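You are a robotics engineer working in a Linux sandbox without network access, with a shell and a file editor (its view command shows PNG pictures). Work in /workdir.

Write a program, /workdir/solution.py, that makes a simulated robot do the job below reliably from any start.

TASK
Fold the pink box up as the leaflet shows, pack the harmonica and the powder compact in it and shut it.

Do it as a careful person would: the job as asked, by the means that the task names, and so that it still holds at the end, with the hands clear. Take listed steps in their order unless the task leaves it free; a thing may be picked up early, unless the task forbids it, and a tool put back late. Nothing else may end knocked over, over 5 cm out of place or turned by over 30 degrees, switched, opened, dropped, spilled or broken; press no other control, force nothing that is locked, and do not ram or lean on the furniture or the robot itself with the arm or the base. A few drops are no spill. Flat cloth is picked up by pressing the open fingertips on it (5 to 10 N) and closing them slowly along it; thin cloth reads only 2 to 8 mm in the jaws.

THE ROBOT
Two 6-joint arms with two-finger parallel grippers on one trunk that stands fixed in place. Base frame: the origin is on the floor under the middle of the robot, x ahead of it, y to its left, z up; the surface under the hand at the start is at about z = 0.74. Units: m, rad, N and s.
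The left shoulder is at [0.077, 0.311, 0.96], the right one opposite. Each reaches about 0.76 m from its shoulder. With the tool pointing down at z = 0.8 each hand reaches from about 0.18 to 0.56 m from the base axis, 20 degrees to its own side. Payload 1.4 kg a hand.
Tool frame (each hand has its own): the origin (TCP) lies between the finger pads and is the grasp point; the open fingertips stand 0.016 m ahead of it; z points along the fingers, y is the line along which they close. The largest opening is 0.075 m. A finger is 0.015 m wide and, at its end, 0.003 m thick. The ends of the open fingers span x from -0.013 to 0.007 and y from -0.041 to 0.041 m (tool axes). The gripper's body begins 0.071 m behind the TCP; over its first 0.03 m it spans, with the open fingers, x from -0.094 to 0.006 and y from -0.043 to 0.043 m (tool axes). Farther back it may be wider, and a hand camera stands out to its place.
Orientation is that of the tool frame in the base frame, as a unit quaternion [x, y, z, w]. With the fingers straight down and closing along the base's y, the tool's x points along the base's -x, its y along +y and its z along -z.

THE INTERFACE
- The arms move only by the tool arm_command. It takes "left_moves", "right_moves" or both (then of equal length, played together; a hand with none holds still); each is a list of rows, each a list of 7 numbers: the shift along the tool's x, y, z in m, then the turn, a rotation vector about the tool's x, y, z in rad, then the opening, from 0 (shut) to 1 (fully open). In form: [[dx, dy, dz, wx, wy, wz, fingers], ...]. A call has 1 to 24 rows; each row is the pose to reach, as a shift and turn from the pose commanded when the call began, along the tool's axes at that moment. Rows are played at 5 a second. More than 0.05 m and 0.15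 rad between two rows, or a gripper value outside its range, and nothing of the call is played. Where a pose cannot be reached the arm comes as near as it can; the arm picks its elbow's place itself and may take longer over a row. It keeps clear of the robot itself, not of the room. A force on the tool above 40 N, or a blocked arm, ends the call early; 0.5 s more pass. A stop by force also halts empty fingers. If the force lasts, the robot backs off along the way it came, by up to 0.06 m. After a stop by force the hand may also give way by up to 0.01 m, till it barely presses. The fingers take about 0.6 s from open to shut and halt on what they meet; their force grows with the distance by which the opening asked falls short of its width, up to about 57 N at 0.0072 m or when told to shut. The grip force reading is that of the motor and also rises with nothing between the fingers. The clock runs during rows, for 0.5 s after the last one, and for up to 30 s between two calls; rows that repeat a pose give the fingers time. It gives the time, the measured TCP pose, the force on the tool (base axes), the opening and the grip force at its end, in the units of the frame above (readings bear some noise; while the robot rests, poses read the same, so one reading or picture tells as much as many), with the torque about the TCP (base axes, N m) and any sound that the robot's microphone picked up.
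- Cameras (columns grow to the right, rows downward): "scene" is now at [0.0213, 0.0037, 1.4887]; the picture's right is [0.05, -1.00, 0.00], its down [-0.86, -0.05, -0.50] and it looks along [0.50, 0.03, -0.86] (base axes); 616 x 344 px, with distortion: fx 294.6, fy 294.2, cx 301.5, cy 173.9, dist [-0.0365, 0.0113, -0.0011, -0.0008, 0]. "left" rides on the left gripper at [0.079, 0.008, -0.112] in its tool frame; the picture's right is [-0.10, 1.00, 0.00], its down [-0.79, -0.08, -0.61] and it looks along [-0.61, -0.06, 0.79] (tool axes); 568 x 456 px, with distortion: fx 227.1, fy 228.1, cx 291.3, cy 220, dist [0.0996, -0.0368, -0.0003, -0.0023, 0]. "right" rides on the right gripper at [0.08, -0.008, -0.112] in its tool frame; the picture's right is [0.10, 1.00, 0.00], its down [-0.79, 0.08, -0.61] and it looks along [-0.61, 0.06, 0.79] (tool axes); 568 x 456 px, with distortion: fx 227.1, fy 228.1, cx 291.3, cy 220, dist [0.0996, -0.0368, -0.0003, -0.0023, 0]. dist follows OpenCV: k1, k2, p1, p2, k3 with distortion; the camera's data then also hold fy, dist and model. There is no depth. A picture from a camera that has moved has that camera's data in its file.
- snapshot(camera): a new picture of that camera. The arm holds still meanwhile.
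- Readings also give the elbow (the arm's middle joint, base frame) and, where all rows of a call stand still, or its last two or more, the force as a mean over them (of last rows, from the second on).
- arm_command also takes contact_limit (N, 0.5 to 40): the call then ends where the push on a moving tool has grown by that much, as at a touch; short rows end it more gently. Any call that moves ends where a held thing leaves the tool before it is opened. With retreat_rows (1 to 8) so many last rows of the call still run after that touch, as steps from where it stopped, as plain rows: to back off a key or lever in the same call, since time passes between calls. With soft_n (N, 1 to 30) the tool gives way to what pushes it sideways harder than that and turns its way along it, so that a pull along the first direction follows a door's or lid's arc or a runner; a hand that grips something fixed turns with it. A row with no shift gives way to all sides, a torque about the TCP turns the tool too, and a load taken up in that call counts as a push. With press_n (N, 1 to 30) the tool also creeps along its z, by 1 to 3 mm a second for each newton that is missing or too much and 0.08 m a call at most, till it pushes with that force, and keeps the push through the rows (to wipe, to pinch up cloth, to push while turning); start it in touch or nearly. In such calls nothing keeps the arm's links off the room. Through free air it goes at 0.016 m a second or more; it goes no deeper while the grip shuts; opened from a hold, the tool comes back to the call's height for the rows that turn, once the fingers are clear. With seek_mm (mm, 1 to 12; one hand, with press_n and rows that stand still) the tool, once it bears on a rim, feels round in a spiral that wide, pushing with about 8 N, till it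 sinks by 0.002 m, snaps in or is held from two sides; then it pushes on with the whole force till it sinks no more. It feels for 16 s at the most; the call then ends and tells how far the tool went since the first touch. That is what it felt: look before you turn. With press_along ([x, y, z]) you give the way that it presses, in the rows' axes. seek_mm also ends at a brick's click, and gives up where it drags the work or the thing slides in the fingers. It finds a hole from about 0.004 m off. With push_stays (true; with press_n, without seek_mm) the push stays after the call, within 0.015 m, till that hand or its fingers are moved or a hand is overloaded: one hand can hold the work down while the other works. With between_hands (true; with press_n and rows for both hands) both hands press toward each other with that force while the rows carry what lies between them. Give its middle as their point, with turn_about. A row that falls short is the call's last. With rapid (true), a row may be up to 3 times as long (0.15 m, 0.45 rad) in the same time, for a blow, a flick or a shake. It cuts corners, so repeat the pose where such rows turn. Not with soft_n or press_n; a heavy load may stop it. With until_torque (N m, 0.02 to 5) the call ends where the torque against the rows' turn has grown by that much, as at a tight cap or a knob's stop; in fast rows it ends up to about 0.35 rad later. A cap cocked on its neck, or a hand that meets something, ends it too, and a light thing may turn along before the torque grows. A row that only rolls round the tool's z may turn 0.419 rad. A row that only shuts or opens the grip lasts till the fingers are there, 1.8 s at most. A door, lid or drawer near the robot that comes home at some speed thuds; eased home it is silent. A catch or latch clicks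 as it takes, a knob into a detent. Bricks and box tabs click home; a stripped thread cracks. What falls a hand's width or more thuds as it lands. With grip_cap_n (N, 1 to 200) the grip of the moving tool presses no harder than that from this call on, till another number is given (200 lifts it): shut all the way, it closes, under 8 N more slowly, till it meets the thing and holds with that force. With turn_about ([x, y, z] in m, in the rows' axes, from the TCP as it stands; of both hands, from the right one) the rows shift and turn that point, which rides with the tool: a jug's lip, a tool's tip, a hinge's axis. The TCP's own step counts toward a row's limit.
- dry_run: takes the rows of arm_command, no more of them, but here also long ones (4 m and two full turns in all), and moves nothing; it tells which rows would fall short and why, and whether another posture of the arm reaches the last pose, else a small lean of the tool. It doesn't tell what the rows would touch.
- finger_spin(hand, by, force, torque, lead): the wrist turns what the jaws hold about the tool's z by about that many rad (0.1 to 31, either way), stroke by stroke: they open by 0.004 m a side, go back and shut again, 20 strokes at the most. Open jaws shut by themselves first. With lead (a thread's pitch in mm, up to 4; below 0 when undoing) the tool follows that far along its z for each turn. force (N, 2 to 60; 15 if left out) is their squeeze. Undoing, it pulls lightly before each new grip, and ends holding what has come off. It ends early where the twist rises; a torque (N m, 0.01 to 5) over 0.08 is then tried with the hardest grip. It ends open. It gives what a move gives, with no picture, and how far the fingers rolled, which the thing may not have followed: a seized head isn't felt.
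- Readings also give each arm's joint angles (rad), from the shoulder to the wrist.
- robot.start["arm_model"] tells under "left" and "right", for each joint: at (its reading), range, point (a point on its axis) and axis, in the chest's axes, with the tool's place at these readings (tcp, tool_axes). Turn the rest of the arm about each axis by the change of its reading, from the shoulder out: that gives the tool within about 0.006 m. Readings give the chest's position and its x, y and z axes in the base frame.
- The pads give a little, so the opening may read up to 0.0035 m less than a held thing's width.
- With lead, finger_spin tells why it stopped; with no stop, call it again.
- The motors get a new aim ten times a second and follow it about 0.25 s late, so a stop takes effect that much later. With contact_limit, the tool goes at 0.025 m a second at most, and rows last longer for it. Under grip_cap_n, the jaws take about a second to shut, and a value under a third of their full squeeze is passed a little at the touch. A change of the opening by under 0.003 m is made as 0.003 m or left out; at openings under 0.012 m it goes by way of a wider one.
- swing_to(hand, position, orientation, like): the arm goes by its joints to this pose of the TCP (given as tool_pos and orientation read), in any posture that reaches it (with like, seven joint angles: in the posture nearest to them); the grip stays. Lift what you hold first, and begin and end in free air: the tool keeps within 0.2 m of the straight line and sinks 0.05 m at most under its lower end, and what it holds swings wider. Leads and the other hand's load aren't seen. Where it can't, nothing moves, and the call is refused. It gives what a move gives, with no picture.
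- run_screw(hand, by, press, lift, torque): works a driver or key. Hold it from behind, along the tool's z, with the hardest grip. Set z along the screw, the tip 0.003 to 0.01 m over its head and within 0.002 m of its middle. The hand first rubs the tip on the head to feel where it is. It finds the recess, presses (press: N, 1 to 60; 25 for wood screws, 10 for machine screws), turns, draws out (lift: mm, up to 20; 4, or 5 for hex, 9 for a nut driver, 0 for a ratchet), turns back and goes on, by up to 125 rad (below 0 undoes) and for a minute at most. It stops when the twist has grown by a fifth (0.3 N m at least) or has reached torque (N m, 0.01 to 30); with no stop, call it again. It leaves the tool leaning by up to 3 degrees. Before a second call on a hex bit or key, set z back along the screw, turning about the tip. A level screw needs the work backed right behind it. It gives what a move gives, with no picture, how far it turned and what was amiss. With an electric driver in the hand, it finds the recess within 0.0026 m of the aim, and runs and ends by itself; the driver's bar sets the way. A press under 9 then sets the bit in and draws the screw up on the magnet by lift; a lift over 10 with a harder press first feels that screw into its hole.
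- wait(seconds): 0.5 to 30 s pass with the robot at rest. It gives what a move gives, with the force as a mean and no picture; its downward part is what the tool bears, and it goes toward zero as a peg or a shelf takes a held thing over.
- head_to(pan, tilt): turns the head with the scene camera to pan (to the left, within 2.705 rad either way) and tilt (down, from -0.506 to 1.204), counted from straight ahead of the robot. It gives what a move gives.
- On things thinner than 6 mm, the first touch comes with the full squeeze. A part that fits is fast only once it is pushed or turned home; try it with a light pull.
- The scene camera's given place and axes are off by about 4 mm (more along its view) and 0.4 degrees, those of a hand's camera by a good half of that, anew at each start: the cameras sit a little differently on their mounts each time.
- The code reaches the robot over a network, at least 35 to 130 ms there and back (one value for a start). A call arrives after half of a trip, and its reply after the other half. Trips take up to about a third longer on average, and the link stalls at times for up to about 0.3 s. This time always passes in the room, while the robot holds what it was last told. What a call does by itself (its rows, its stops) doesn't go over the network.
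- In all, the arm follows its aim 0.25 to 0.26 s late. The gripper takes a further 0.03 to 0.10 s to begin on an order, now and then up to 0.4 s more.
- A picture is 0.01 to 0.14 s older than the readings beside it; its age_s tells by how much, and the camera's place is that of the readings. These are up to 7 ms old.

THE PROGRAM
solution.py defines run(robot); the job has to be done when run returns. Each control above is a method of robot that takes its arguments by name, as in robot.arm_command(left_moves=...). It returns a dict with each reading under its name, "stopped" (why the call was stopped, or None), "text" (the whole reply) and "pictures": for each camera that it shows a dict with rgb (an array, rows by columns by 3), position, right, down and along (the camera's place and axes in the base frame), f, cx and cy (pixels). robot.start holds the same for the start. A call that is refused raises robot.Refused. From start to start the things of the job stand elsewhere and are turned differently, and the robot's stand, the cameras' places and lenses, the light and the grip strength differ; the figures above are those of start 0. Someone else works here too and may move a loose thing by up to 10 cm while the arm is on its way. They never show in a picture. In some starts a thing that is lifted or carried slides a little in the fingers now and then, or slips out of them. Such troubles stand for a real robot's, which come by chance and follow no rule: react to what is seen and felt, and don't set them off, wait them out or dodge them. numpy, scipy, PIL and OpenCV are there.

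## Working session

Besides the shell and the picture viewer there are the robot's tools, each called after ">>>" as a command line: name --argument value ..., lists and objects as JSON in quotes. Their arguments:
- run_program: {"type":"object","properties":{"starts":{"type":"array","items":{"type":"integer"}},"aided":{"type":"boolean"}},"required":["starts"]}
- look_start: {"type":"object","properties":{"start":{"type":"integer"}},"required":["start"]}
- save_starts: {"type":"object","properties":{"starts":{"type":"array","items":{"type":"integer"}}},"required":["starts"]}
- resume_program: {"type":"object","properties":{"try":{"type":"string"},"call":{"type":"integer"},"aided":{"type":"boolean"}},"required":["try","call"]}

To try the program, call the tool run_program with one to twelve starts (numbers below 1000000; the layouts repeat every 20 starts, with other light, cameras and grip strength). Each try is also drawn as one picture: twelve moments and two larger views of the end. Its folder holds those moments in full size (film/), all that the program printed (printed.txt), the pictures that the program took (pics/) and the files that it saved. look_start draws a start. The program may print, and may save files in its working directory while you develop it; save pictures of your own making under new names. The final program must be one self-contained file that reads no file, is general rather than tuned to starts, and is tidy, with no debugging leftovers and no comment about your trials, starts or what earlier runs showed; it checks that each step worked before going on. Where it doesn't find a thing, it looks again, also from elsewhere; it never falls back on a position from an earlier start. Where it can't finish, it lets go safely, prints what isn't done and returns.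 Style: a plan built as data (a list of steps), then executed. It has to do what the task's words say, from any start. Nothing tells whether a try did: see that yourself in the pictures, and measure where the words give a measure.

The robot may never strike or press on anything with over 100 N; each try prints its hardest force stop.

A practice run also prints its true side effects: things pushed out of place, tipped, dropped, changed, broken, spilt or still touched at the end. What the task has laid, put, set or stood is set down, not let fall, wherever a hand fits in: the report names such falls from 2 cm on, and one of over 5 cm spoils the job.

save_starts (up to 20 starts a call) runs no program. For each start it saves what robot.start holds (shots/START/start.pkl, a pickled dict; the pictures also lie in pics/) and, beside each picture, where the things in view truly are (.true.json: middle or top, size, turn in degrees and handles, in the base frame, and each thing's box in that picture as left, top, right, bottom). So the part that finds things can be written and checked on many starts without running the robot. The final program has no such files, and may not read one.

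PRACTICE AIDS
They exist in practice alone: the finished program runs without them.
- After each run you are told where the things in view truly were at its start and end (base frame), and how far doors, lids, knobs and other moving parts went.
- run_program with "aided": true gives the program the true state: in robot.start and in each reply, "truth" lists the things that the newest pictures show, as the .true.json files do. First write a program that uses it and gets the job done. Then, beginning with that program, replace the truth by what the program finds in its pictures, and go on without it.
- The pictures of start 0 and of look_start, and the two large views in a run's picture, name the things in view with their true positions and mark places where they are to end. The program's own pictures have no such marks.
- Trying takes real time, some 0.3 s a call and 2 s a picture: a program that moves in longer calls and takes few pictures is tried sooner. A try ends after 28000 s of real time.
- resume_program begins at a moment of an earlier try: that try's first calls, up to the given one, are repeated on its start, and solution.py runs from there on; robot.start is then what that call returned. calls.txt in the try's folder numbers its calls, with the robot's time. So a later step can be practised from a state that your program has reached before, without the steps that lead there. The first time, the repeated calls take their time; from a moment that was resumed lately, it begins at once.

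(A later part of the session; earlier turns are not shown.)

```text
Not done: raise the back wall and the lid; pack the harmonica; pack the powder compact; shut the lid

start 134: the program ran to its end; ended at 739 s after 434 calls; force stops 0; side effects: none; picture: runs/107_start134/film.png
truly, at the start (base frame, m): pink box middle [0.357, 0.058, 0.741], turned 36.0 degrees; harmonica middle [0.548, 0.211, 0.749], turned -112.0 degrees; pink box inside top [0.356, 0.059, 0.743], turned 36.0 degrees; powder compact middle [0.597, -0.151, 0.748], turned -85.0 degrees; pink box right back ear middle [0.387, 0.206, 0.741], turned to 0.0 degrees (shut 90.0, open 0.0); pink box right lid wing middle [0.314, 0.287, 0.741], turned to 0.0 degrees (shut 90.0, open 0.0); pink box back wall middle [0.295, 0.144, 0.741], turned to -0.0 degrees (shut 90.0, open 0.0); cedar block middle [0.295, -0.435, 0.779], turned -73.0 degrees; pink box right side middle [0.447, 0.123, 0.741], turned to -0.0 degrees (shut 90.0, open 0.0); pink box lid middle [0.236, 0.226, 0.741], turned to -0.0 degrees (shut 90.0, open 0.0); brush middle [0.37, -0.435, 0.784], turned -88.0 degrees; folded grey shorts middle [0.336, -0.432, 0.763], turned -89.0 degrees; folded black shorts middle [0.323, -0.442, 0.747], turned -91.0 degrees; pink box lid flap middle [0.179, 0.304, 0.741], turned to 0.0 degrees (shut 90.0, open 0.0); pink box left back ear middle [0.207, 0.076, 0.741], turned to 0.0 degrees (shut 90.0, open 0.0); pink box left lid wing middle [0.153, 0.171, 0.741], turned to 0.0 degrees (shut 90.0, open 0.0)
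truly, at the end (base frame, m): pink box middle [0.378, -0.062, 0.741], turned -4.0 degrees; harmonica middle [0.377, -0.031, 0.752], turned 177.0 degrees; cedar block middle [0.295, -0.435, 0.779], turned -73.0 degrees; brush middle [0.37, -0.435, 0.784], turned -88.0 degrees; folded grey shorts middle [0.336, -0.432, 0.763], turned -89.0 degrees; cedar ring middle [0.335, 0.505, 0.79], turned -81.0 degrees; folded black shorts middle [0.323, -0.442, 0.747], turned -91.0 degrees; folded orange t-shirt middle [0.336, 0.51, 0.771], turned -89.0 degrees; folded red t-shirt middle [0.335, 0.502, 0.75], turned -91.0 degrees; pink box wall top middle [0.373, -0.135, 0.801], turned to 87.9 degrees (shut 90.0, open 0.0); pink box left front ear middle [0.321, -0.131, 0.771], turned to 89.6 degrees (shut 90.0, open 0.0); pink box front wall middle [0.373, -0.138, 0.771], turned to 89.5 degrees (shut 90.0, open 0.0); pink box inner wall middle [0.374, -0.131, 0.772], turned to 91.4 degrees (shut 90.0, open 0.0); pink box lid flap middle [0.374, -0.127, 0.775], turned to 87.6 degrees (shut 90.0, open 0.0); green t-shirt middle [0.57, -0.401, 0.776], its own corners (two of the hem, then the upper outer ends) [[0.491, -0.405, 0.745], [0.563, -0.397, 0.745], [0.619, -0.499, 0.745], [0.515, -0.324, 0.745]], the middle of its top edge [0.654, -0.424, 0.749], 21% lying open; white tray middle [0.567, -0.41, 0.765], turned -90.0 degrees
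truly, parts that move: pink box right back ear turns from 90 (shut) to 0 (open) degrees: 0 at the start, -30.7 to 172.1 on the way, 89.5 at the end; pink box right lid wing turns from 90 (shut) to 0 (open) degrees: 0 at the start, 0 to 172 on the way, 98.3 at the end; pink box back wall turns from 90 (shut) to 0 (open) degrees: -0 at the start, -1.3 to 90.5 on the way, 87.9 at the end; pink box right side turns from 90 (shut) to 0 (open) degrees: -0 at the start, -0 to 150 on the way, 89.7 at the end; pink box lid turns from 90 (shut) to 0 (open) degrees: -0 at the start, -4.9 to 92.4 on the way, 92.2 at the end; pink box lid flap turns from 90 (shut) to 0 (open) degrees: 0 at the start, 0 to 139.8 on the way, 87.6 at the end; pink box left back ear turns from 90 (shut) to 0 (open) degrees: 0 at the start, -33 to 172.1 on the way, 90.4 at the end; pink box left lid wing turns from 90 (shut) to 0 (open) degrees: 0 at the start, 0 to 172 on the way, 92 at the end
The box is folded, packed and shut.

start 135: the program ran to its end; ended at 773 s after 459 calls; force stops 0; side effects: none; picture: runs/107_start135/film.png
truly, at the start (base frame, m): pink box middle [0.346, 0.005, 0.741], turned 11.0 degrees; harmonica middle [0.534, 0.226, 0.749], turned -171.0 degrees; pink box inside top [0.346, 0.007, 0.743], turned 11.0 degrees; powder compact middle [0.552, -0.183, 0.748], turned -84.0 degrees; brush middle [0.32, -0.485, 0.784], turned -88.0 degrees; cedar block middle [0.245, -0.485, 0.779], turned -73.0 degrees; folded grey shorts middle [0.286, -0.482, 0.763], turned -89.0 degrees; folded black shorts middle [0.273, -0.492, 0.747], turned -91.0 degrees; pink box lid middle [0.306, 0.208, 0.741], turned to 0.0 degrees (shut 90.0, open 0.0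); pink box right lid wing middle [0.403, 0.231, 0.741], turned to 0.0 degrees (shut 90.0, open 0.0); pink box back wall middle [0.326, 0.109, 0.741], turned to -0.0 degrees (shut 90.0, open 0.0); pink box right back ear middle [0.435, 0.127, 0.741], turned to 0.0 degrees (shut 90.0, open 0.0); pink box lid flap middle [0.287, 0.303, 0.741], turned to 0.0 degrees (shut 90.0, open 0.0); pink box left lid wing middle [0.208, 0.192, 0.741], turned to 0.0 degrees (shut 90.0, open 0.0); pink box left back ear middle [0.217, 0.084, 0.741], turned to 0.0 degrees (shut 90.0, open 0.0); pink box right side middle [0.455, 0.027, 0.741], turned to -0.0 degrees (shut 90.0, open 0.0)
truly, at the end (base frame, m): pink box middle [0.374, -0.103, 0.741], turned -4.0 degrees; harmonica middle [0.375, -0.071, 0.752], turned 176.0 degrees; cedar ring middle [0.285, 0.455, 0.79], turned -81.0 degrees; brush middle [0.32, -0.485, 0.784], turned -88.0 degrees; folded orange t-shirt middle [0.286, 0.46, 0.771], turned -89.0 degrees; cedar block middle [0.245, -0.485, 0.779], turned -73.0 degrees; folded grey shorts middle [0.286, -0.482, 0.763], turned -89.0 degrees; folded red t-shirt middle [0.285, 0.452, 0.75], turned -91.0 degrees; pink box wall top middle [0.369, -0.176, 0.801], turned to 89.5 degrees (shut 90.0, open 0.0); folded black shorts middle [0.273, -0.492, 0.747], turned -91.0 degrees; pink box left front ear middle [0.317, -0.172, 0.771], turned to 89.6 degrees (shut 90.0, open 0.0); pink box front wall middle [0.369, -0.179, 0.771], turned to 89.5 degrees (shut 90.0, open 0.0); pink box inner wall middle [0.369, -0.172, 0.771], turned to 89.8 degrees (shut 90.0, open 0.0); pink box lid flap middle [0.37, -0.168, 0.775], turned to 87.4 degrees (shut 90.0, open 0.0); green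 t-shirt middle [0.52, -0.451, 0.776], its own corners (two of the hem, then the upper outer ends) [[0.441, -0.455, 0.745], [0.513, -0.447, 0.745], [0.569, -0.549, 0.745], [0.465, -0.374, 0.745]], the middle of its top edge [0.604, -0.474, 0.749], 21% lying open; blue shorts middle [0.521, 0.43, 0.775], its own corners (two of the hem, then the upper outer ends) [[0.472, 0.446, 0.745], [0.514, 0.33, 0.745], [0.555, 0.378, 0.745], [0.552, 0.423, 0.745]], the middle of its top edge [0.615, 0.459, 0.749], 26% lying open
truly, parts that move: pink box lid turns from 90 (shut) to 0 (open) degrees: 0 at the start, -4.9 to 93.2 on the way, 92.5 at the end; pink box right lid wing turns from 90 (shut) to 0 (open) degrees: 0 at the start, 0 to 172 on the way, 97.5 at the end; pink box back wall turns from 90 (shut) to 0 (open) degrees: -0 at the start, -1.4 to 90.5 on the way, 87.9 at the end; pink box right back ear turns from 90 (shut) to 0 (open) degrees: 0 at the start, -31.3 to 172.1 on the way, 89.5 at the end; pink box lid flap turns from 90 (shut) to 0 (open) degrees: 0 at the start, 0 to 141.7 on the way, 87.4 at the end; pink box left lid wing turns from 90 (shut) to 0 (open) degrees: 0 at the start, 0 to 172 on the way, 92.1 at the end; pink box left back ear turns from 90 (shut) to 0 (open) degrees: 0 at the start, -33.7 to 172 on the way, 90 at the end; pink box right side turns from 90 (shut) to 0 (open) degrees: -0 at the start, -0 to 150.2 on the way, 89.6 at the end
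Trouble while trying to pack the powder compact: the powder compact is not in the jaws
The box is folded, packed and shut.

start 136: the program ran to its end; ended at 735 s after 425 calls; force stops 0; side effects: none; picture: runs/107_start136/film.png
truly, at the start (base frame, m): pink box middle [0.419, 0.035, 0.741], turned -14.0 degrees; harmonica middle [0.587, 0.359, 0.749], turned -105.0 degrees; pink box inside top [0.42, 0.036, 0.743], turned -14.0 degrees; powder compact middle [0.61, -0.089, 0.748], turned -106.0 degrees; cedar ring middle [0.335, 0.605, 0.79], turned -81.0 degrees; folded orange t-shirt middle [0.336, 0.61, 0.771], turned -89.0 degrees; folded red t-shirt middle [0.335, 0.602, 0.75], turned -91.0 degrees; cedar block middle [0.295, -0.335, 0.779], turned -73.0 degrees; brush middle [0.37, -0.335, 0.784], turned -88.0 degrees; folded grey shorts middle [0.336, -0.332, 0.763], turned -89.0 degrees; folded black shorts middle [0.323, -0.342, 0.747], turned -91.0 degrees; blue shorts middle [0.571, 0.58, 0.775], its own corners (two of the hem, then the upper outer ends) [[0.522, 0.596, 0.745], [0.564, 0.48, 0.745], [0.605, 0.528, 0.745], [0.602, 0.573, 0.745]], the middle of its top edge [0.665, 0.609, 0.749], 26% lying open; tub middle [0.567, 0.58, 0.777], turned -90.0 degrees; pink box lid flap middle [0.494, 0.329, 0.741], turned to 0.0 degrees (shut 90.0, open 0.0); pink box left lid wing middle [0.375, 0.264, 0.741], turned to 0.0 degrees (shut 90.0, open 0.0); green t-shirt middle [0.57, -0.301, 0.776], its own corners (two of the hem, then the upper outer ends) [[0.491, -0.305, 0.745], [0.563, -0.297, 0.745], [0.619, -0.399, 0.745], [0.515, -0.224, 0.745]], the middle of its top edge [0.654, -0.324, 0.749], 21% lying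 open
truly, at the end (base frame, m): pink box middle [0.376, 0.011, 0.741], turned -2.0 degrees; harmonica middle [0.383, 0.038, 0.752], turned 178.0 degrees; pink box inside top [0.376, 0.013, 0.743], turned -2.0 degrees; powder compact middle [0.375, -0.01, 0.751], turned 4.0 degrees; cedar block middle [0.295, -0.335, 0.779], turned -73.0 degrees; brush middle [0.37, -0.335, 0.784], turned -88.0 degrees; folded grey shorts middle [0.336, -0.332, 0.763], turned -89.0 degrees; folded black shorts middle [0.323, -0.342, 0.747], turned -91.0 degrees; cedar ring middle [0.335, 0.605, 0.79], turned -81.0 degrees; folded orange t-shirt middle [0.336, 0.61, 0.771], turned -89.0 degrees; folded red t-shirt middle [0.335, 0.602, 0.75], turned -91.0 degrees; pink box left back ear middle [0.327, 0.086, 0.771], turned to 90.3 degrees (shut 90.0, open 0.0); green t-shirt middle [0.57, -0.301, 0.776], its own corners (two of the hem, then the upper outer ends) [[0.491, -0.305, 0.745], [0.563, -0.297, 0.745], [0.619, -0.399, 0.745], [0.515, -0.224, 0.745]], the middle of its top edge [0.654, -0.324, 0.749], 21% lying open; pink box back wall middle [0.379, 0.089, 0.771], turned to 87.9 degrees (shut 90.0, open 0.0); pink box wall top middle [0.373, -0.062, 0.801], turned to 82.2 degrees (shut 90.0, open 0.0); white tray middle [0.567, -0.31, 0.765], turned -90.0 degrees
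truly, parts that move: pink box lid flap turns from 90 (shut) to 0 (open) degrees: 0 at the start, 0 to 138.7 on the way, 88 at the end; pink box left lid wing turns from 90 (shut) to 0 (open) degrees: 0 at the start, 0 to 172 on the way, 91.6 at the end; pink box inner wall turns from 90 (shut) to 0 (open) degrees: -0 at the start, -0 to 100.3 on the way, 97 at the end; pink box left back ear turns from 90 (shut) to 0 (open) degrees: 0 at the start, -35.8 to 172.1 on the way, 90.3 at the end; pink box lid turns from 90 (shut) to 0 (open) degrees: 0 at the start, -4 to 92.3 on the way, 91.9 at the end; pink box back wall turns from 90 (shut) to 0 (open) degrees: -0 at the start, -3.4 to 90.4 on the way, 87.9 at the end; pink box left side turns from 90 (shut) to 0 (open) degrees: -0 at the start, -0 to 151.3 on the way, 89.7 at the end; pink box left front ear turns from 90 (shut) to 0 (open) degrees: -0 at the start, -35.5 to 163.4 on the way, 89.6 at the end
The box is folded, packed and shut.

start 137: the program ran to its end; ended at 800 s after 449 calls; force stops 0; side effects: none; picture: runs/107_start137/film.png
truly, at the start (base frame, m): pink box middle [0.337, 0.015, 0.741], turned 13.0 degrees; harmonica middle [0.53, 0.145, 0.749], turned -82.0 degrees; pink box inside top [0.336, 0.017, 0.743], turned 13.0 degrees; powder compact middle [0.559, -0.231, 0.748], turned -105.0 degrees; cedar block middle [0.245, -0.485, 0.779], turned -73.0 degrees; brush middle [0.32, -0.485, 0.784], turned -88.0 degrees; cedar ring middle [0.285, 0.455, 0.79], turned -81.0 degrees; folded grey shorts middle [0.286, -0.482, 0.763], turned -89.0 degrees; folded orange t-shirt middle [0.286, 0.46, 0.771], turned -89.0 degrees; folded black shorts middle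 [0.273, -0.492, 0.747], turned -91.0 degrees; folded red t-shirt middle [0.285, 0.452, 0.75], turned -91.0 degrees; pink box lid flap middle [0.271, 0.312, 0.741], turned to 0.0 degrees (shut 90.0, open 0.0); green t-shirt middle [0.52, -0.451, 0.776], its own corners (two of the hem, then the upper outer ends) [[0.441, -0.455, 0.745], [0.513, -0.447, 0.745], [0.569, -0.549, 0.745], [0.465, -0.374, 0.745]], the middle of its top edge [0.604, -0.474, 0.749], 21% lying open; white tray middle [0.517, -0.46, 0.765], turned -90.0 degrees; blue shorts middle [0.521, 0.43, 0.775], its own corners (two of the hem, then the upper outer ends) [[0.472, 0.446, 0.745], [0.514, 0.33, 0.745], [0.555, 0.379, 0.745], [0.552, 0.423, 0.745]], the middle of its top edge [0.615, 0.459, 0.749], 26% lying open; tub middle [0.517, 0.43, 0.777], turned -90.0 degrees
truly, at the end (base frame, m): pink box middle [0.371, -0.105, 0.741], turned -4.0 degrees; harmonica middle [0.366, -0.076, 0.752], turned -3.0 degrees; powder compact middle [0.365, -0.131, 0.751], turned -18.0 degrees; cedar ring middle [0.285, 0.455, 0.79], turned -81.0 degrees; folded orange t-shirt middle [0.286, 0.46, 0.771], turned -89.0 degrees; brush middle [0.32, -0.485, 0.784], turned -88.0 degrees; cedar block middle [0.245, -0.485, 0.779], turned -73.0 degrees; folded grey shorts middle [0.286, -0.482, 0.763], turned -89.0 degrees; folded red t-shirt middle [0.285, 0.452, 0.75], turned -91.0 degrees; pink box wall top middle [0.366, -0.178, 0.8], turned to 91.8 degrees (shut 90.0, open 0.0); folded black shorts middle [0.273, -0.492, 0.747], turned -91.0 degrees; pink box left front ear middle [0.314, -0.175, 0.771], turned to 89.6 degrees (shut 90.0, open 0.0); pink box front wall middle [0.366, -0.182, 0.771], turned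 to 89.5 degrees (shut 90.0, open 0.0); pink box inner wall middle [0.366, -0.175, 0.771], turned to 87.5 degrees (shut 90.0, open 0.0); pink box lid flap middle [0.366, -0.17, 0.775], turned to 87.4 degrees (shut 90.0, open 0.0); blue shorts middle [0.521, 0.43, 0.775], its own corners (two of the hem, then the upper outer ends) [[0.472, 0.446, 0.745], [0.514, 0.33, 0.745], [0.555, 0.379, 0.745], [0.552, 0.423, 0.745]], the middle of its top edge [0.615, 0.459, 0.749], 26% lying open
truly, parts that move: pink box lid flap turns from 90 (shut) to 0 (open) degrees: 0 at the start, 0 to 144.2 on the way, 87.4 at the end; pink box inner wall turns from 90 (shut) to 0 (open) degrees: -0 at the start, -0 to 105.8 on the way, 87.5 at the end; pink box lid turns from 90 (shut) to 0 (open) degrees: 0 at the start, -8 to 93.9 on the way, 92.4 at the end; pink box right lid wing turns from 90 (shut) to 0 (open) degrees: 0 at the start, 0 to 172 on the way, 98 at the end; pink box left lid wing turns from 90 (shut) to 0 (open) degrees: 0 at the start, 0 to 172 on the way, 91.6 at the end; pink box back wall turns from 90 (shut) to 0 (open) degrees: -0 at the start, -0.9 to 90.4 on the way, 87.9 at the end; pink box right back ear turns from 90 (shut) to 0 (open) degrees: 0 at the start, -36.9 to 172.1 on the way, 89.5 at the end; pink box right side turns from 90 (shut) to 0 (open) degrees: -0 at the start, -0 to 151.7 on the way, 90 at the end
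The box is folded, packed and shut.

start 138: the program ran to its end; ended at 798 s after 472 calls; force stops 0; side effects: none; picture: runs/107_start138/film.png
truly, at the start (base frame, m): pink box middle [0.34, -0.044, 0.741], turned 12.0 degrees; harmonica middle [0.511, 0.229, 0.749], turned -52.0 degrees; pink box inside top [0.34, -0.042, 0.743], turned 12.0 degrees; powder compact middle [0.546, -0.201, 0.748], turned -85.0 degrees; pink box wall top middle [0.37, -0.18, 0.741], turned to -0.0 degrees (shut 90.0, open 0.0); pink box inner wall middle [0.376, -0.211, 0.741], turned to -0.0 degrees (shut 90.0, open 0.0); pink box right lid wing middle [0.393, 0.183, 0.741], turned to 0.0 degrees (shut 90.0, open 0.0); pink box front wall middle [0.363, -0.147, 0.741], turned to -0.0 degrees (shut 90.0, open 0.0); pink box lid middle [0.296, 0.159, 0.741], turned to 0.0 degrees (shut 90.0, open 0.0); pink box left front ear middle [0.253, -0.167, 0.741], turned to -0.0 degrees (shut 90.0, open 0.0); pink box lid flap middle [0.276, 0.253, 0.741], turned to 0.0 degrees (shut 90.0, open 0.0); pink box right back ear middle [0.427, 0.08, 0.741], turned to 0.0 degrees (shut 90.0, open 0.0); pink box back wall middle [0.318, 0.06, 0.741], turned to -0.0 degrees (shut 90.0, open 0.0); pink box right front ear middle [0.47, -0.12, 0.741], turned to -0.0 degrees (shut 90.0, open 0.0); pink box left lid wing middle [0.199, 0.142, 0.741], turned to 0.0 degrees (shut 90.0, open 0.0); pink box left side middle [0.232, -0.067, 0.741], turned to -0.0 degrees (shut 90.0, open 0.0)
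truly, at the end (base frame, m): pink box middle [0.38, -0.061, 0.741], turned -4.0 degrees; harmonica middle [0.38, -0.033, 0.752], turned -3.0 degrees; pink box inside top [0.38, -0.059, 0.743], turned -4.0 degrees; powder compact middle [0.373, -0.084, 0.751], turned 1.0 degrees; brush middle [0.32, -0.435, 0.784], turned -88.0 degrees; cedar block middle [0.245, -0.435, 0.779], turned -73.0 degrees; folded grey shorts middle [0.286, -0.432, 0.763], turned -89.0 degrees; cedar ring middle [0.285, 0.505, 0.79], turned -81.0 degrees; folded black shorts middle [0.273, -0.442, 0.747], turned -91.0 degrees; folded orange t-shirt middle [0.286, 0.51, 0.771], turned -89.0 degrees; folded red t-shirt middle [0.285, 0.502, 0.75], turned -91.0 degrees; pink box wall top middle [0.375, -0.134, 0.801], turned to 89.5 degrees (shut 90.0, open 0.0); green t-shirt middle [0.52, -0.401, 0.776], its own corners (two of the hem, then the upper outer ends) [[0.441, -0.405, 0.745], [0.513, -0.397, 0.745], [0.569, -0.499, 0.745], [0.465, -0.324, 0.745]], the middle of its top edge [0.604, -0.424, 0.749], 21% lying open; pink box left front ear middle [0.323, -0.131, 0.771], turned to 89.6 degrees (shut 90.0, open 0.0); pink box front wall middle [0.375, -0.138, 0.771], turned to 89.5 degrees (shut 90.0, open 0.0); pink box inner wall middle [0.375, -0.131, 0.771], turned to 89.8 degrees (shut 90.0, open 0.0)
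truly, parts that move: pink box wall top turns from 90 (shut) to 0 (open) degrees: -0 at the start, -0.3 to 97.9 on the way, 89.5 at the end; pink box inner wall turns from 90 (shut) to 0 (open) degrees: -0 at the start, -0 to 105.7 on the way, 89.8 at the end; pink box right lid wing turns from 90 (shut) to 0 (open) degrees: 0 at the start, 0 to 172 on the way, 97.9 at the end; pink box front wall turns from 90 (shut) to 0 (open) degrees: -0 at the start, -1.6 to 90.6 on the way, 89.5 at the end; pink box lid turns from 90 (shut) to 0 (open) degrees: 0 at the start, -3.7 to 93.4 on the way, 92.4 at the end; pink box left front ear turns from 90 (shut) to 0 (open) degrees: -0 at the start, -33.8 to 162.2 on the way, 89.6 at the end; pink box lid flap turns from 90 (shut) to 0 (open) degrees: 0 at the start, 0 to 136.7 on the way, 87.4 at the end; pink box right back ear turns from 90 (shut) to 0 (open) degrees: 0 at the start, -28.5 to 172.1 on the way, 89.5 at the end
The box is folded, packed and shut.

start 139: the program ran to its end; ended at 755 s after 439 calls; force stops 1, the hardest at 40 N; side effects: none; picture: runs/107_start139/film.png
truly, at the start (base frame, m): pink box middle [0.399, -0.026, 0.741], turned 26.0 degrees; harmonica middle [0.604, 0.217, 0.749], turned -88.0 degrees; pink box inside top [0.398, -0.025, 0.743], turned 26.0 degrees; powder compact middle [0.641, -0.204, 0.748], turned -53.0 degrees; cedar ring middle [0.385, 0.505, 0.79], turned -81.0 degrees; folded orange t-shirt middle [0.386, 0.51, 0.771], turned -89.0 degrees; folded red t-shirt middle [0.385, 0.502, 0.75], turned -91.0 degrees; pink box left front ear middle [0.345, -0.167, 0.741], turned to -0.0 degrees (shut 90.0, open 0.0); pink box left side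 middle [0.299, -0.075, 0.741], turned to -0.0 degrees (shut 90.0, open 0.0); pink box lid flap middle [0.266, 0.246, 0.741], turned to 0.0 degrees (shut 90.0, open 0.0); pink box front wall middle [0.446, -0.122, 0.741], turned to -0.0 degrees (shut 90.0, open 0.0); pink box wall top middle [0.46, -0.151, 0.741], turned to -0.0 degrees (shut 90.0, open 0.0); pink box inner wall middle [0.475, -0.18, 0.741], turned to -0.0 degrees (shut 90.0, open 0.0); pink box left back ear middle [0.254, 0.017, 0.741], turned to 0.0 degrees (shut 90.0, open 0.0); cedar block middle [0.345, -0.435, 0.779], turned -73.0 degrees; pink box right lid wing middle [0.396, 0.207, 0.741], turned to 0.0 degrees (shut 90.0, open 0.0)
truly, at the end (base frame, m): pink box middle [0.379, -0.054, 0.741], turned -6.0 degrees; harmonica middle [0.376, -0.026, 0.752], turned -6.0 degrees; cedar block middle [0.345, -0.435, 0.779], turned -73.0 degrees; brush middle [0.42, -0.435, 0.784], turned -88.0 degrees; folded grey shorts middle [0.386, -0.432, 0.763], turned -89.0 degrees; cedar ring middle [0.385, 0.505, 0.79], turned -81.0 degrees; folded black shorts middle [0.373, -0.442, 0.747], turned -91.0 degrees; folded orange t-shirt middle [0.386, 0.51, 0.771], turned -89.0 degrees; folded red t-shirt middle [0.385, 0.502, 0.75], turned -91.0 degrees; pink box wall top middle [0.372, -0.127, 0.801], turned to 89.7 degrees (shut 90.0, open 0.0); pink box left front ear middle [0.32, -0.122, 0.771], turned to 89.6 degrees (shut 90.0, open 0.0); pink box front wall middle [0.372, -0.13, 0.771], turned to 89.5 degrees (shut 90.0, open 0.0); pink box inner wall middle [0.372, -0.123, 0.771], turned to 89.6 degrees (shut 90.0, open 0.0); pink box lid flap middle [0.373, -0.119, 0.776], turned to 87.8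 degrees (shut 90.0, open 0.0); pink box lid middle [0.38, -0.047, 0.801], turned to 92.1 degrees (shut 90.0, open 0.0); pink box left lid wing middle [0.304, -0.043, 0.778], turned to 91.9 degrees (shut 90.0, open 0.0)
truly, parts that move: pink box left front ear turns from 90 (shut) to 0 (open) degrees: -0 at the start, -34 to 162.3 on the way, 89.6 at the end; pink box left side turns from 90 (shut) to 0 (open) degrees: -0 at the start, -0 to 150.9 on the way, 89.7 at the end; pink box lid flap turns from 90 (shut) to 0 (open) degrees: 0 at the start, 0 to 141.1 on the way, 87.8 at the end; pink box front wall turns from 90 (shut) to 0 (open) degrees: -0 at the start, -1.9 to 90.5 on the way, 89.5 at the end; pink box wall top turns from 90 (shut) to 0 (open) degrees: -0 at the start, -0.4 to 97.3 on the way, 89.7 at the end; pink box inner wall turns from 90 (shut) to 0 (open) degrees: -0 at the start, -0 to 105.3 on the way, 89.6 at the end; pink box left back ear turns from 90 (shut) to 0 (open) degrees: 0 at the start, -34.3 to 172.1 on the way, 90.1 at the end; pink box right lid wing turns from 90 (shut) to 0 (open) degrees: 0 at the start, 0 to 172 on the way, 98.6 at the end
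Trouble while trying to fold the far wing: the left arm was stopped: stopped in row 5 (left hand): the force on the tool passed its limit at 40 N (the readings are from after the stop); the commanded pose is now the measured one
The box is folded, packed and shut.
```

View /workdir/runs/107_start133/film.png

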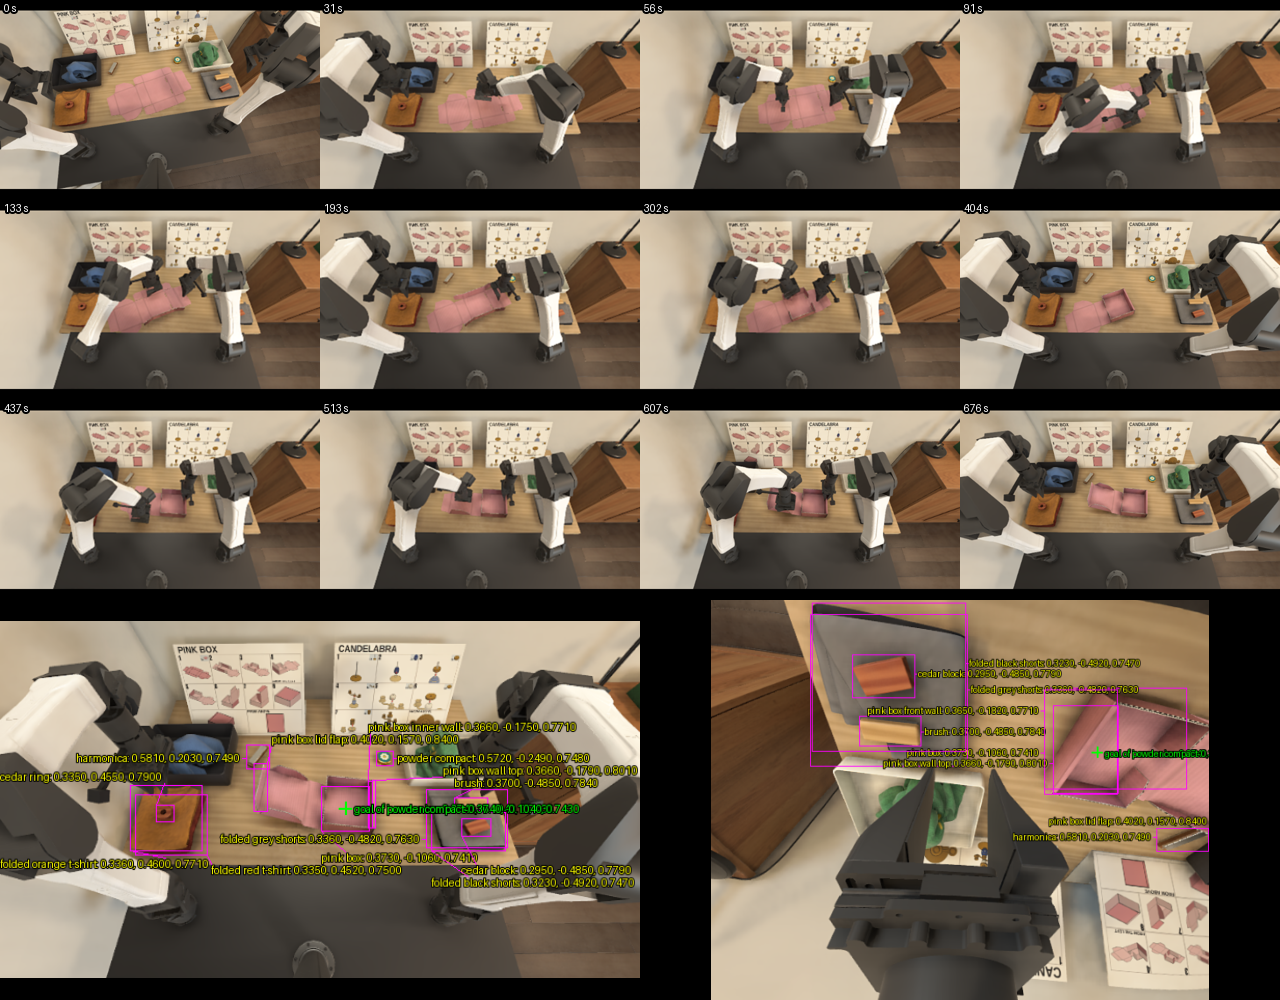

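```bash
cd /workdir; ls runs/107_start133; tail -75 runs/107_start133/calls.txt | cut -c1-220; cat src/d_arm.py
```

```text
calls.txt
film
film.png
pics
printed.txt
solution.py
330 544.2 s snapshot
331 545.3 s arm_command
332 547.5 s arm_command
333 552.9 s arm_command
334 553.7 s arm_command
335 554.6 s arm_command
336 555.8 s arm_command
337 559.1 s arm_command
338 560.8 s arm_command
339 560.8 s snapshot
340 564.1 s arm_command
341 565.0 s arm_command
342 565.1 s snapshot
343 566.4 s arm_command
344 570.3 s arm_command
345 573.7 s arm_command
346 575.6 s arm_command
347 577.4 s arm_command
348 578.2 s swing_to
349 579.3 s arm_command
350 580.5 s arm_command
351 585.4 s arm_command
352 588.0 s arm_command
353 589.5 s arm_command
354 591.3 s arm_command
355 592.0 s swing_to
356 592.8 s swing_to
357 593.0 s snapshot
358 595.4 s arm_command
359 596.5 s arm_command
360 596.6 s snapshot
361 598.3 s arm_command
362 600.1 s arm_command
363 601.4 s arm_command
364 606.0 s arm_command
365 606.9 s arm_command
366 607.0 s snapshot
367 607.2 s snapshot
368 608.5 s arm_command
369 612.1 s arm_command
370 615.4 s arm_command
371 617.4 s arm_command
372 619.2 s arm_command
373 619.9 s swing_to
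374 621.1 s arm_command
375 622.2 s arm_command
376 627.2 s arm_command
377 629.9 s arm_command
378 631.5 s arm_command
379 633.2 s arm_command
380 634.0 s swing_to
381 634.7 s swing_to
382 634.8 s snapshot
383 637.1 s arm_command
384 638.2 s arm_command
385 638.3 s snapshot
386 640.0 s arm_command
387 642.2 s arm_command
388 643.5 s arm_command
389 648.0 s arm_command
390 649.0 s arm_command
391 649.0 s snapshot
392 649.3 s snapshot
393 650.5 s arm_command
394 654.3 s arm_command
395 657.6 s arm_command
396 659.6 s arm_command
397 661.4 s arm_command
398 662.4 s swing_to
399 663.5 s arm_command
400 664.6 s arm_command
401 669.6 s arm_command
402 672.1 s arm_command
403 673.9 s arm_command
404 675.6 s arm_command

# ---------------------------------------------------------------- the arms

JOINTS = [0, 1, 3, 4, 5, 6]
STIFFNESS = np.array([80.0, 80.0, 80.0, 10.0, 10.0, 10.0])
FRICTION_LAG = np.array([0.003, 0.012, 0.006, 0.0045, 0.0065, 0.005])
NO_FLAW = np.zeros(11)


class Arm:
    """Kinematics of one arm. A flaw holds its joints' offsets, and the shift and tilt of its foot."""

    def __init__(self, start, hand):
        model = start["arm_model"][hand]
        chest, axes = np.array(start["chest position"]), np.array(start["chest axes"]).T
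        self.zero = np.array(model["at"])[JOINTS]
        self.low, self.high = np.array(model["range"])[JOINTS].T
        self.points = np.array(model["point"])[JOINTS] @ axes.T + chest
        self.axes = [unit(axes @ model["axis"][j]) for j in JOINTS]
        self.tool = (Rotation.from_matrix(axes @ np.array(model["tool_axes"]).T).as_matrix(),
                     axes @ model["tcp"] + chest)

    def chain(self, q):
        """Tool axes, tool place and Jacobian at the joint angles q."""
        R, t, points, axes = np.eye(3), np.zeros(3), [], []
        for point, axis, angle in zip(self.points, self.axes, q - self.zero):
            points.append(R @ point + t)
            axes.append(R @ axis)
            R = R @ turn(axis, angle)
            t = points[-1] - R @ point
        place, axes = R @ self.tool[1] + t, np.array(axes)
        return R @ self.tool[0], place, np.vstack([np.cross(axes, place - points).T, axes.T])

    def pose(self, q, flaw=NO_FLAW):
        R, place, _ = self.chain(q + flaw[:6])
        tilt = from_rotvec([*flaw[9:11], 0])
        return tilt @ R, self.points[0] + tilt @ (place - self.points[0]) + flaw[6:9]

    def solve(self, R, place, seed, flaw=NO_FLAW):
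        """Joint readings that put the tool there, or as near as they can, and the miss in m."""
        tilt = from_rotvec([*flaw[9:11], 0])
        R, place = tilt.T @ R, self.points[0] + tilt.T @ (place - flaw[6:9] - self.points[0])
        q, weight = np.array(seed, float), np.array([1, 1, 1, 0.1, 0.1, 0.1])
        for _ in range(60):
            now, at, jacobian = self.chain(q + flaw[:6])
            miss = weight * np.r_[place - at, to_rotvec(R @ now.T)]
            damping = np.sqrt(1e-5 + 0.06 * np.linalg.norm(miss)) * np.eye(6)
            step = lsq_linear(np.vstack([weight[:, None] * jacobian, damping]), np.r_[miss, np.zeros(6)],
                              (self.low + 0.03 - q, self.high - 0.03 - q), method="bvls").x
            if abs(step).max() < 2e-4:
                break
            q = q + step
        return q, np.linalg.norm(miss)

    def solve_afresh(self, R, place, flaw=NO_FLAW):
        ahead = place - self.points[0]
        heading = -np.arctan2(ahead[1], ahead[0])
        return min((self.solve(R, place, [heading, 0.6, 1.7, 0.8, 1.57, roll], flaw) for roll in (-1.2, 1.2)),
                   key=lambda found: found[1])
```

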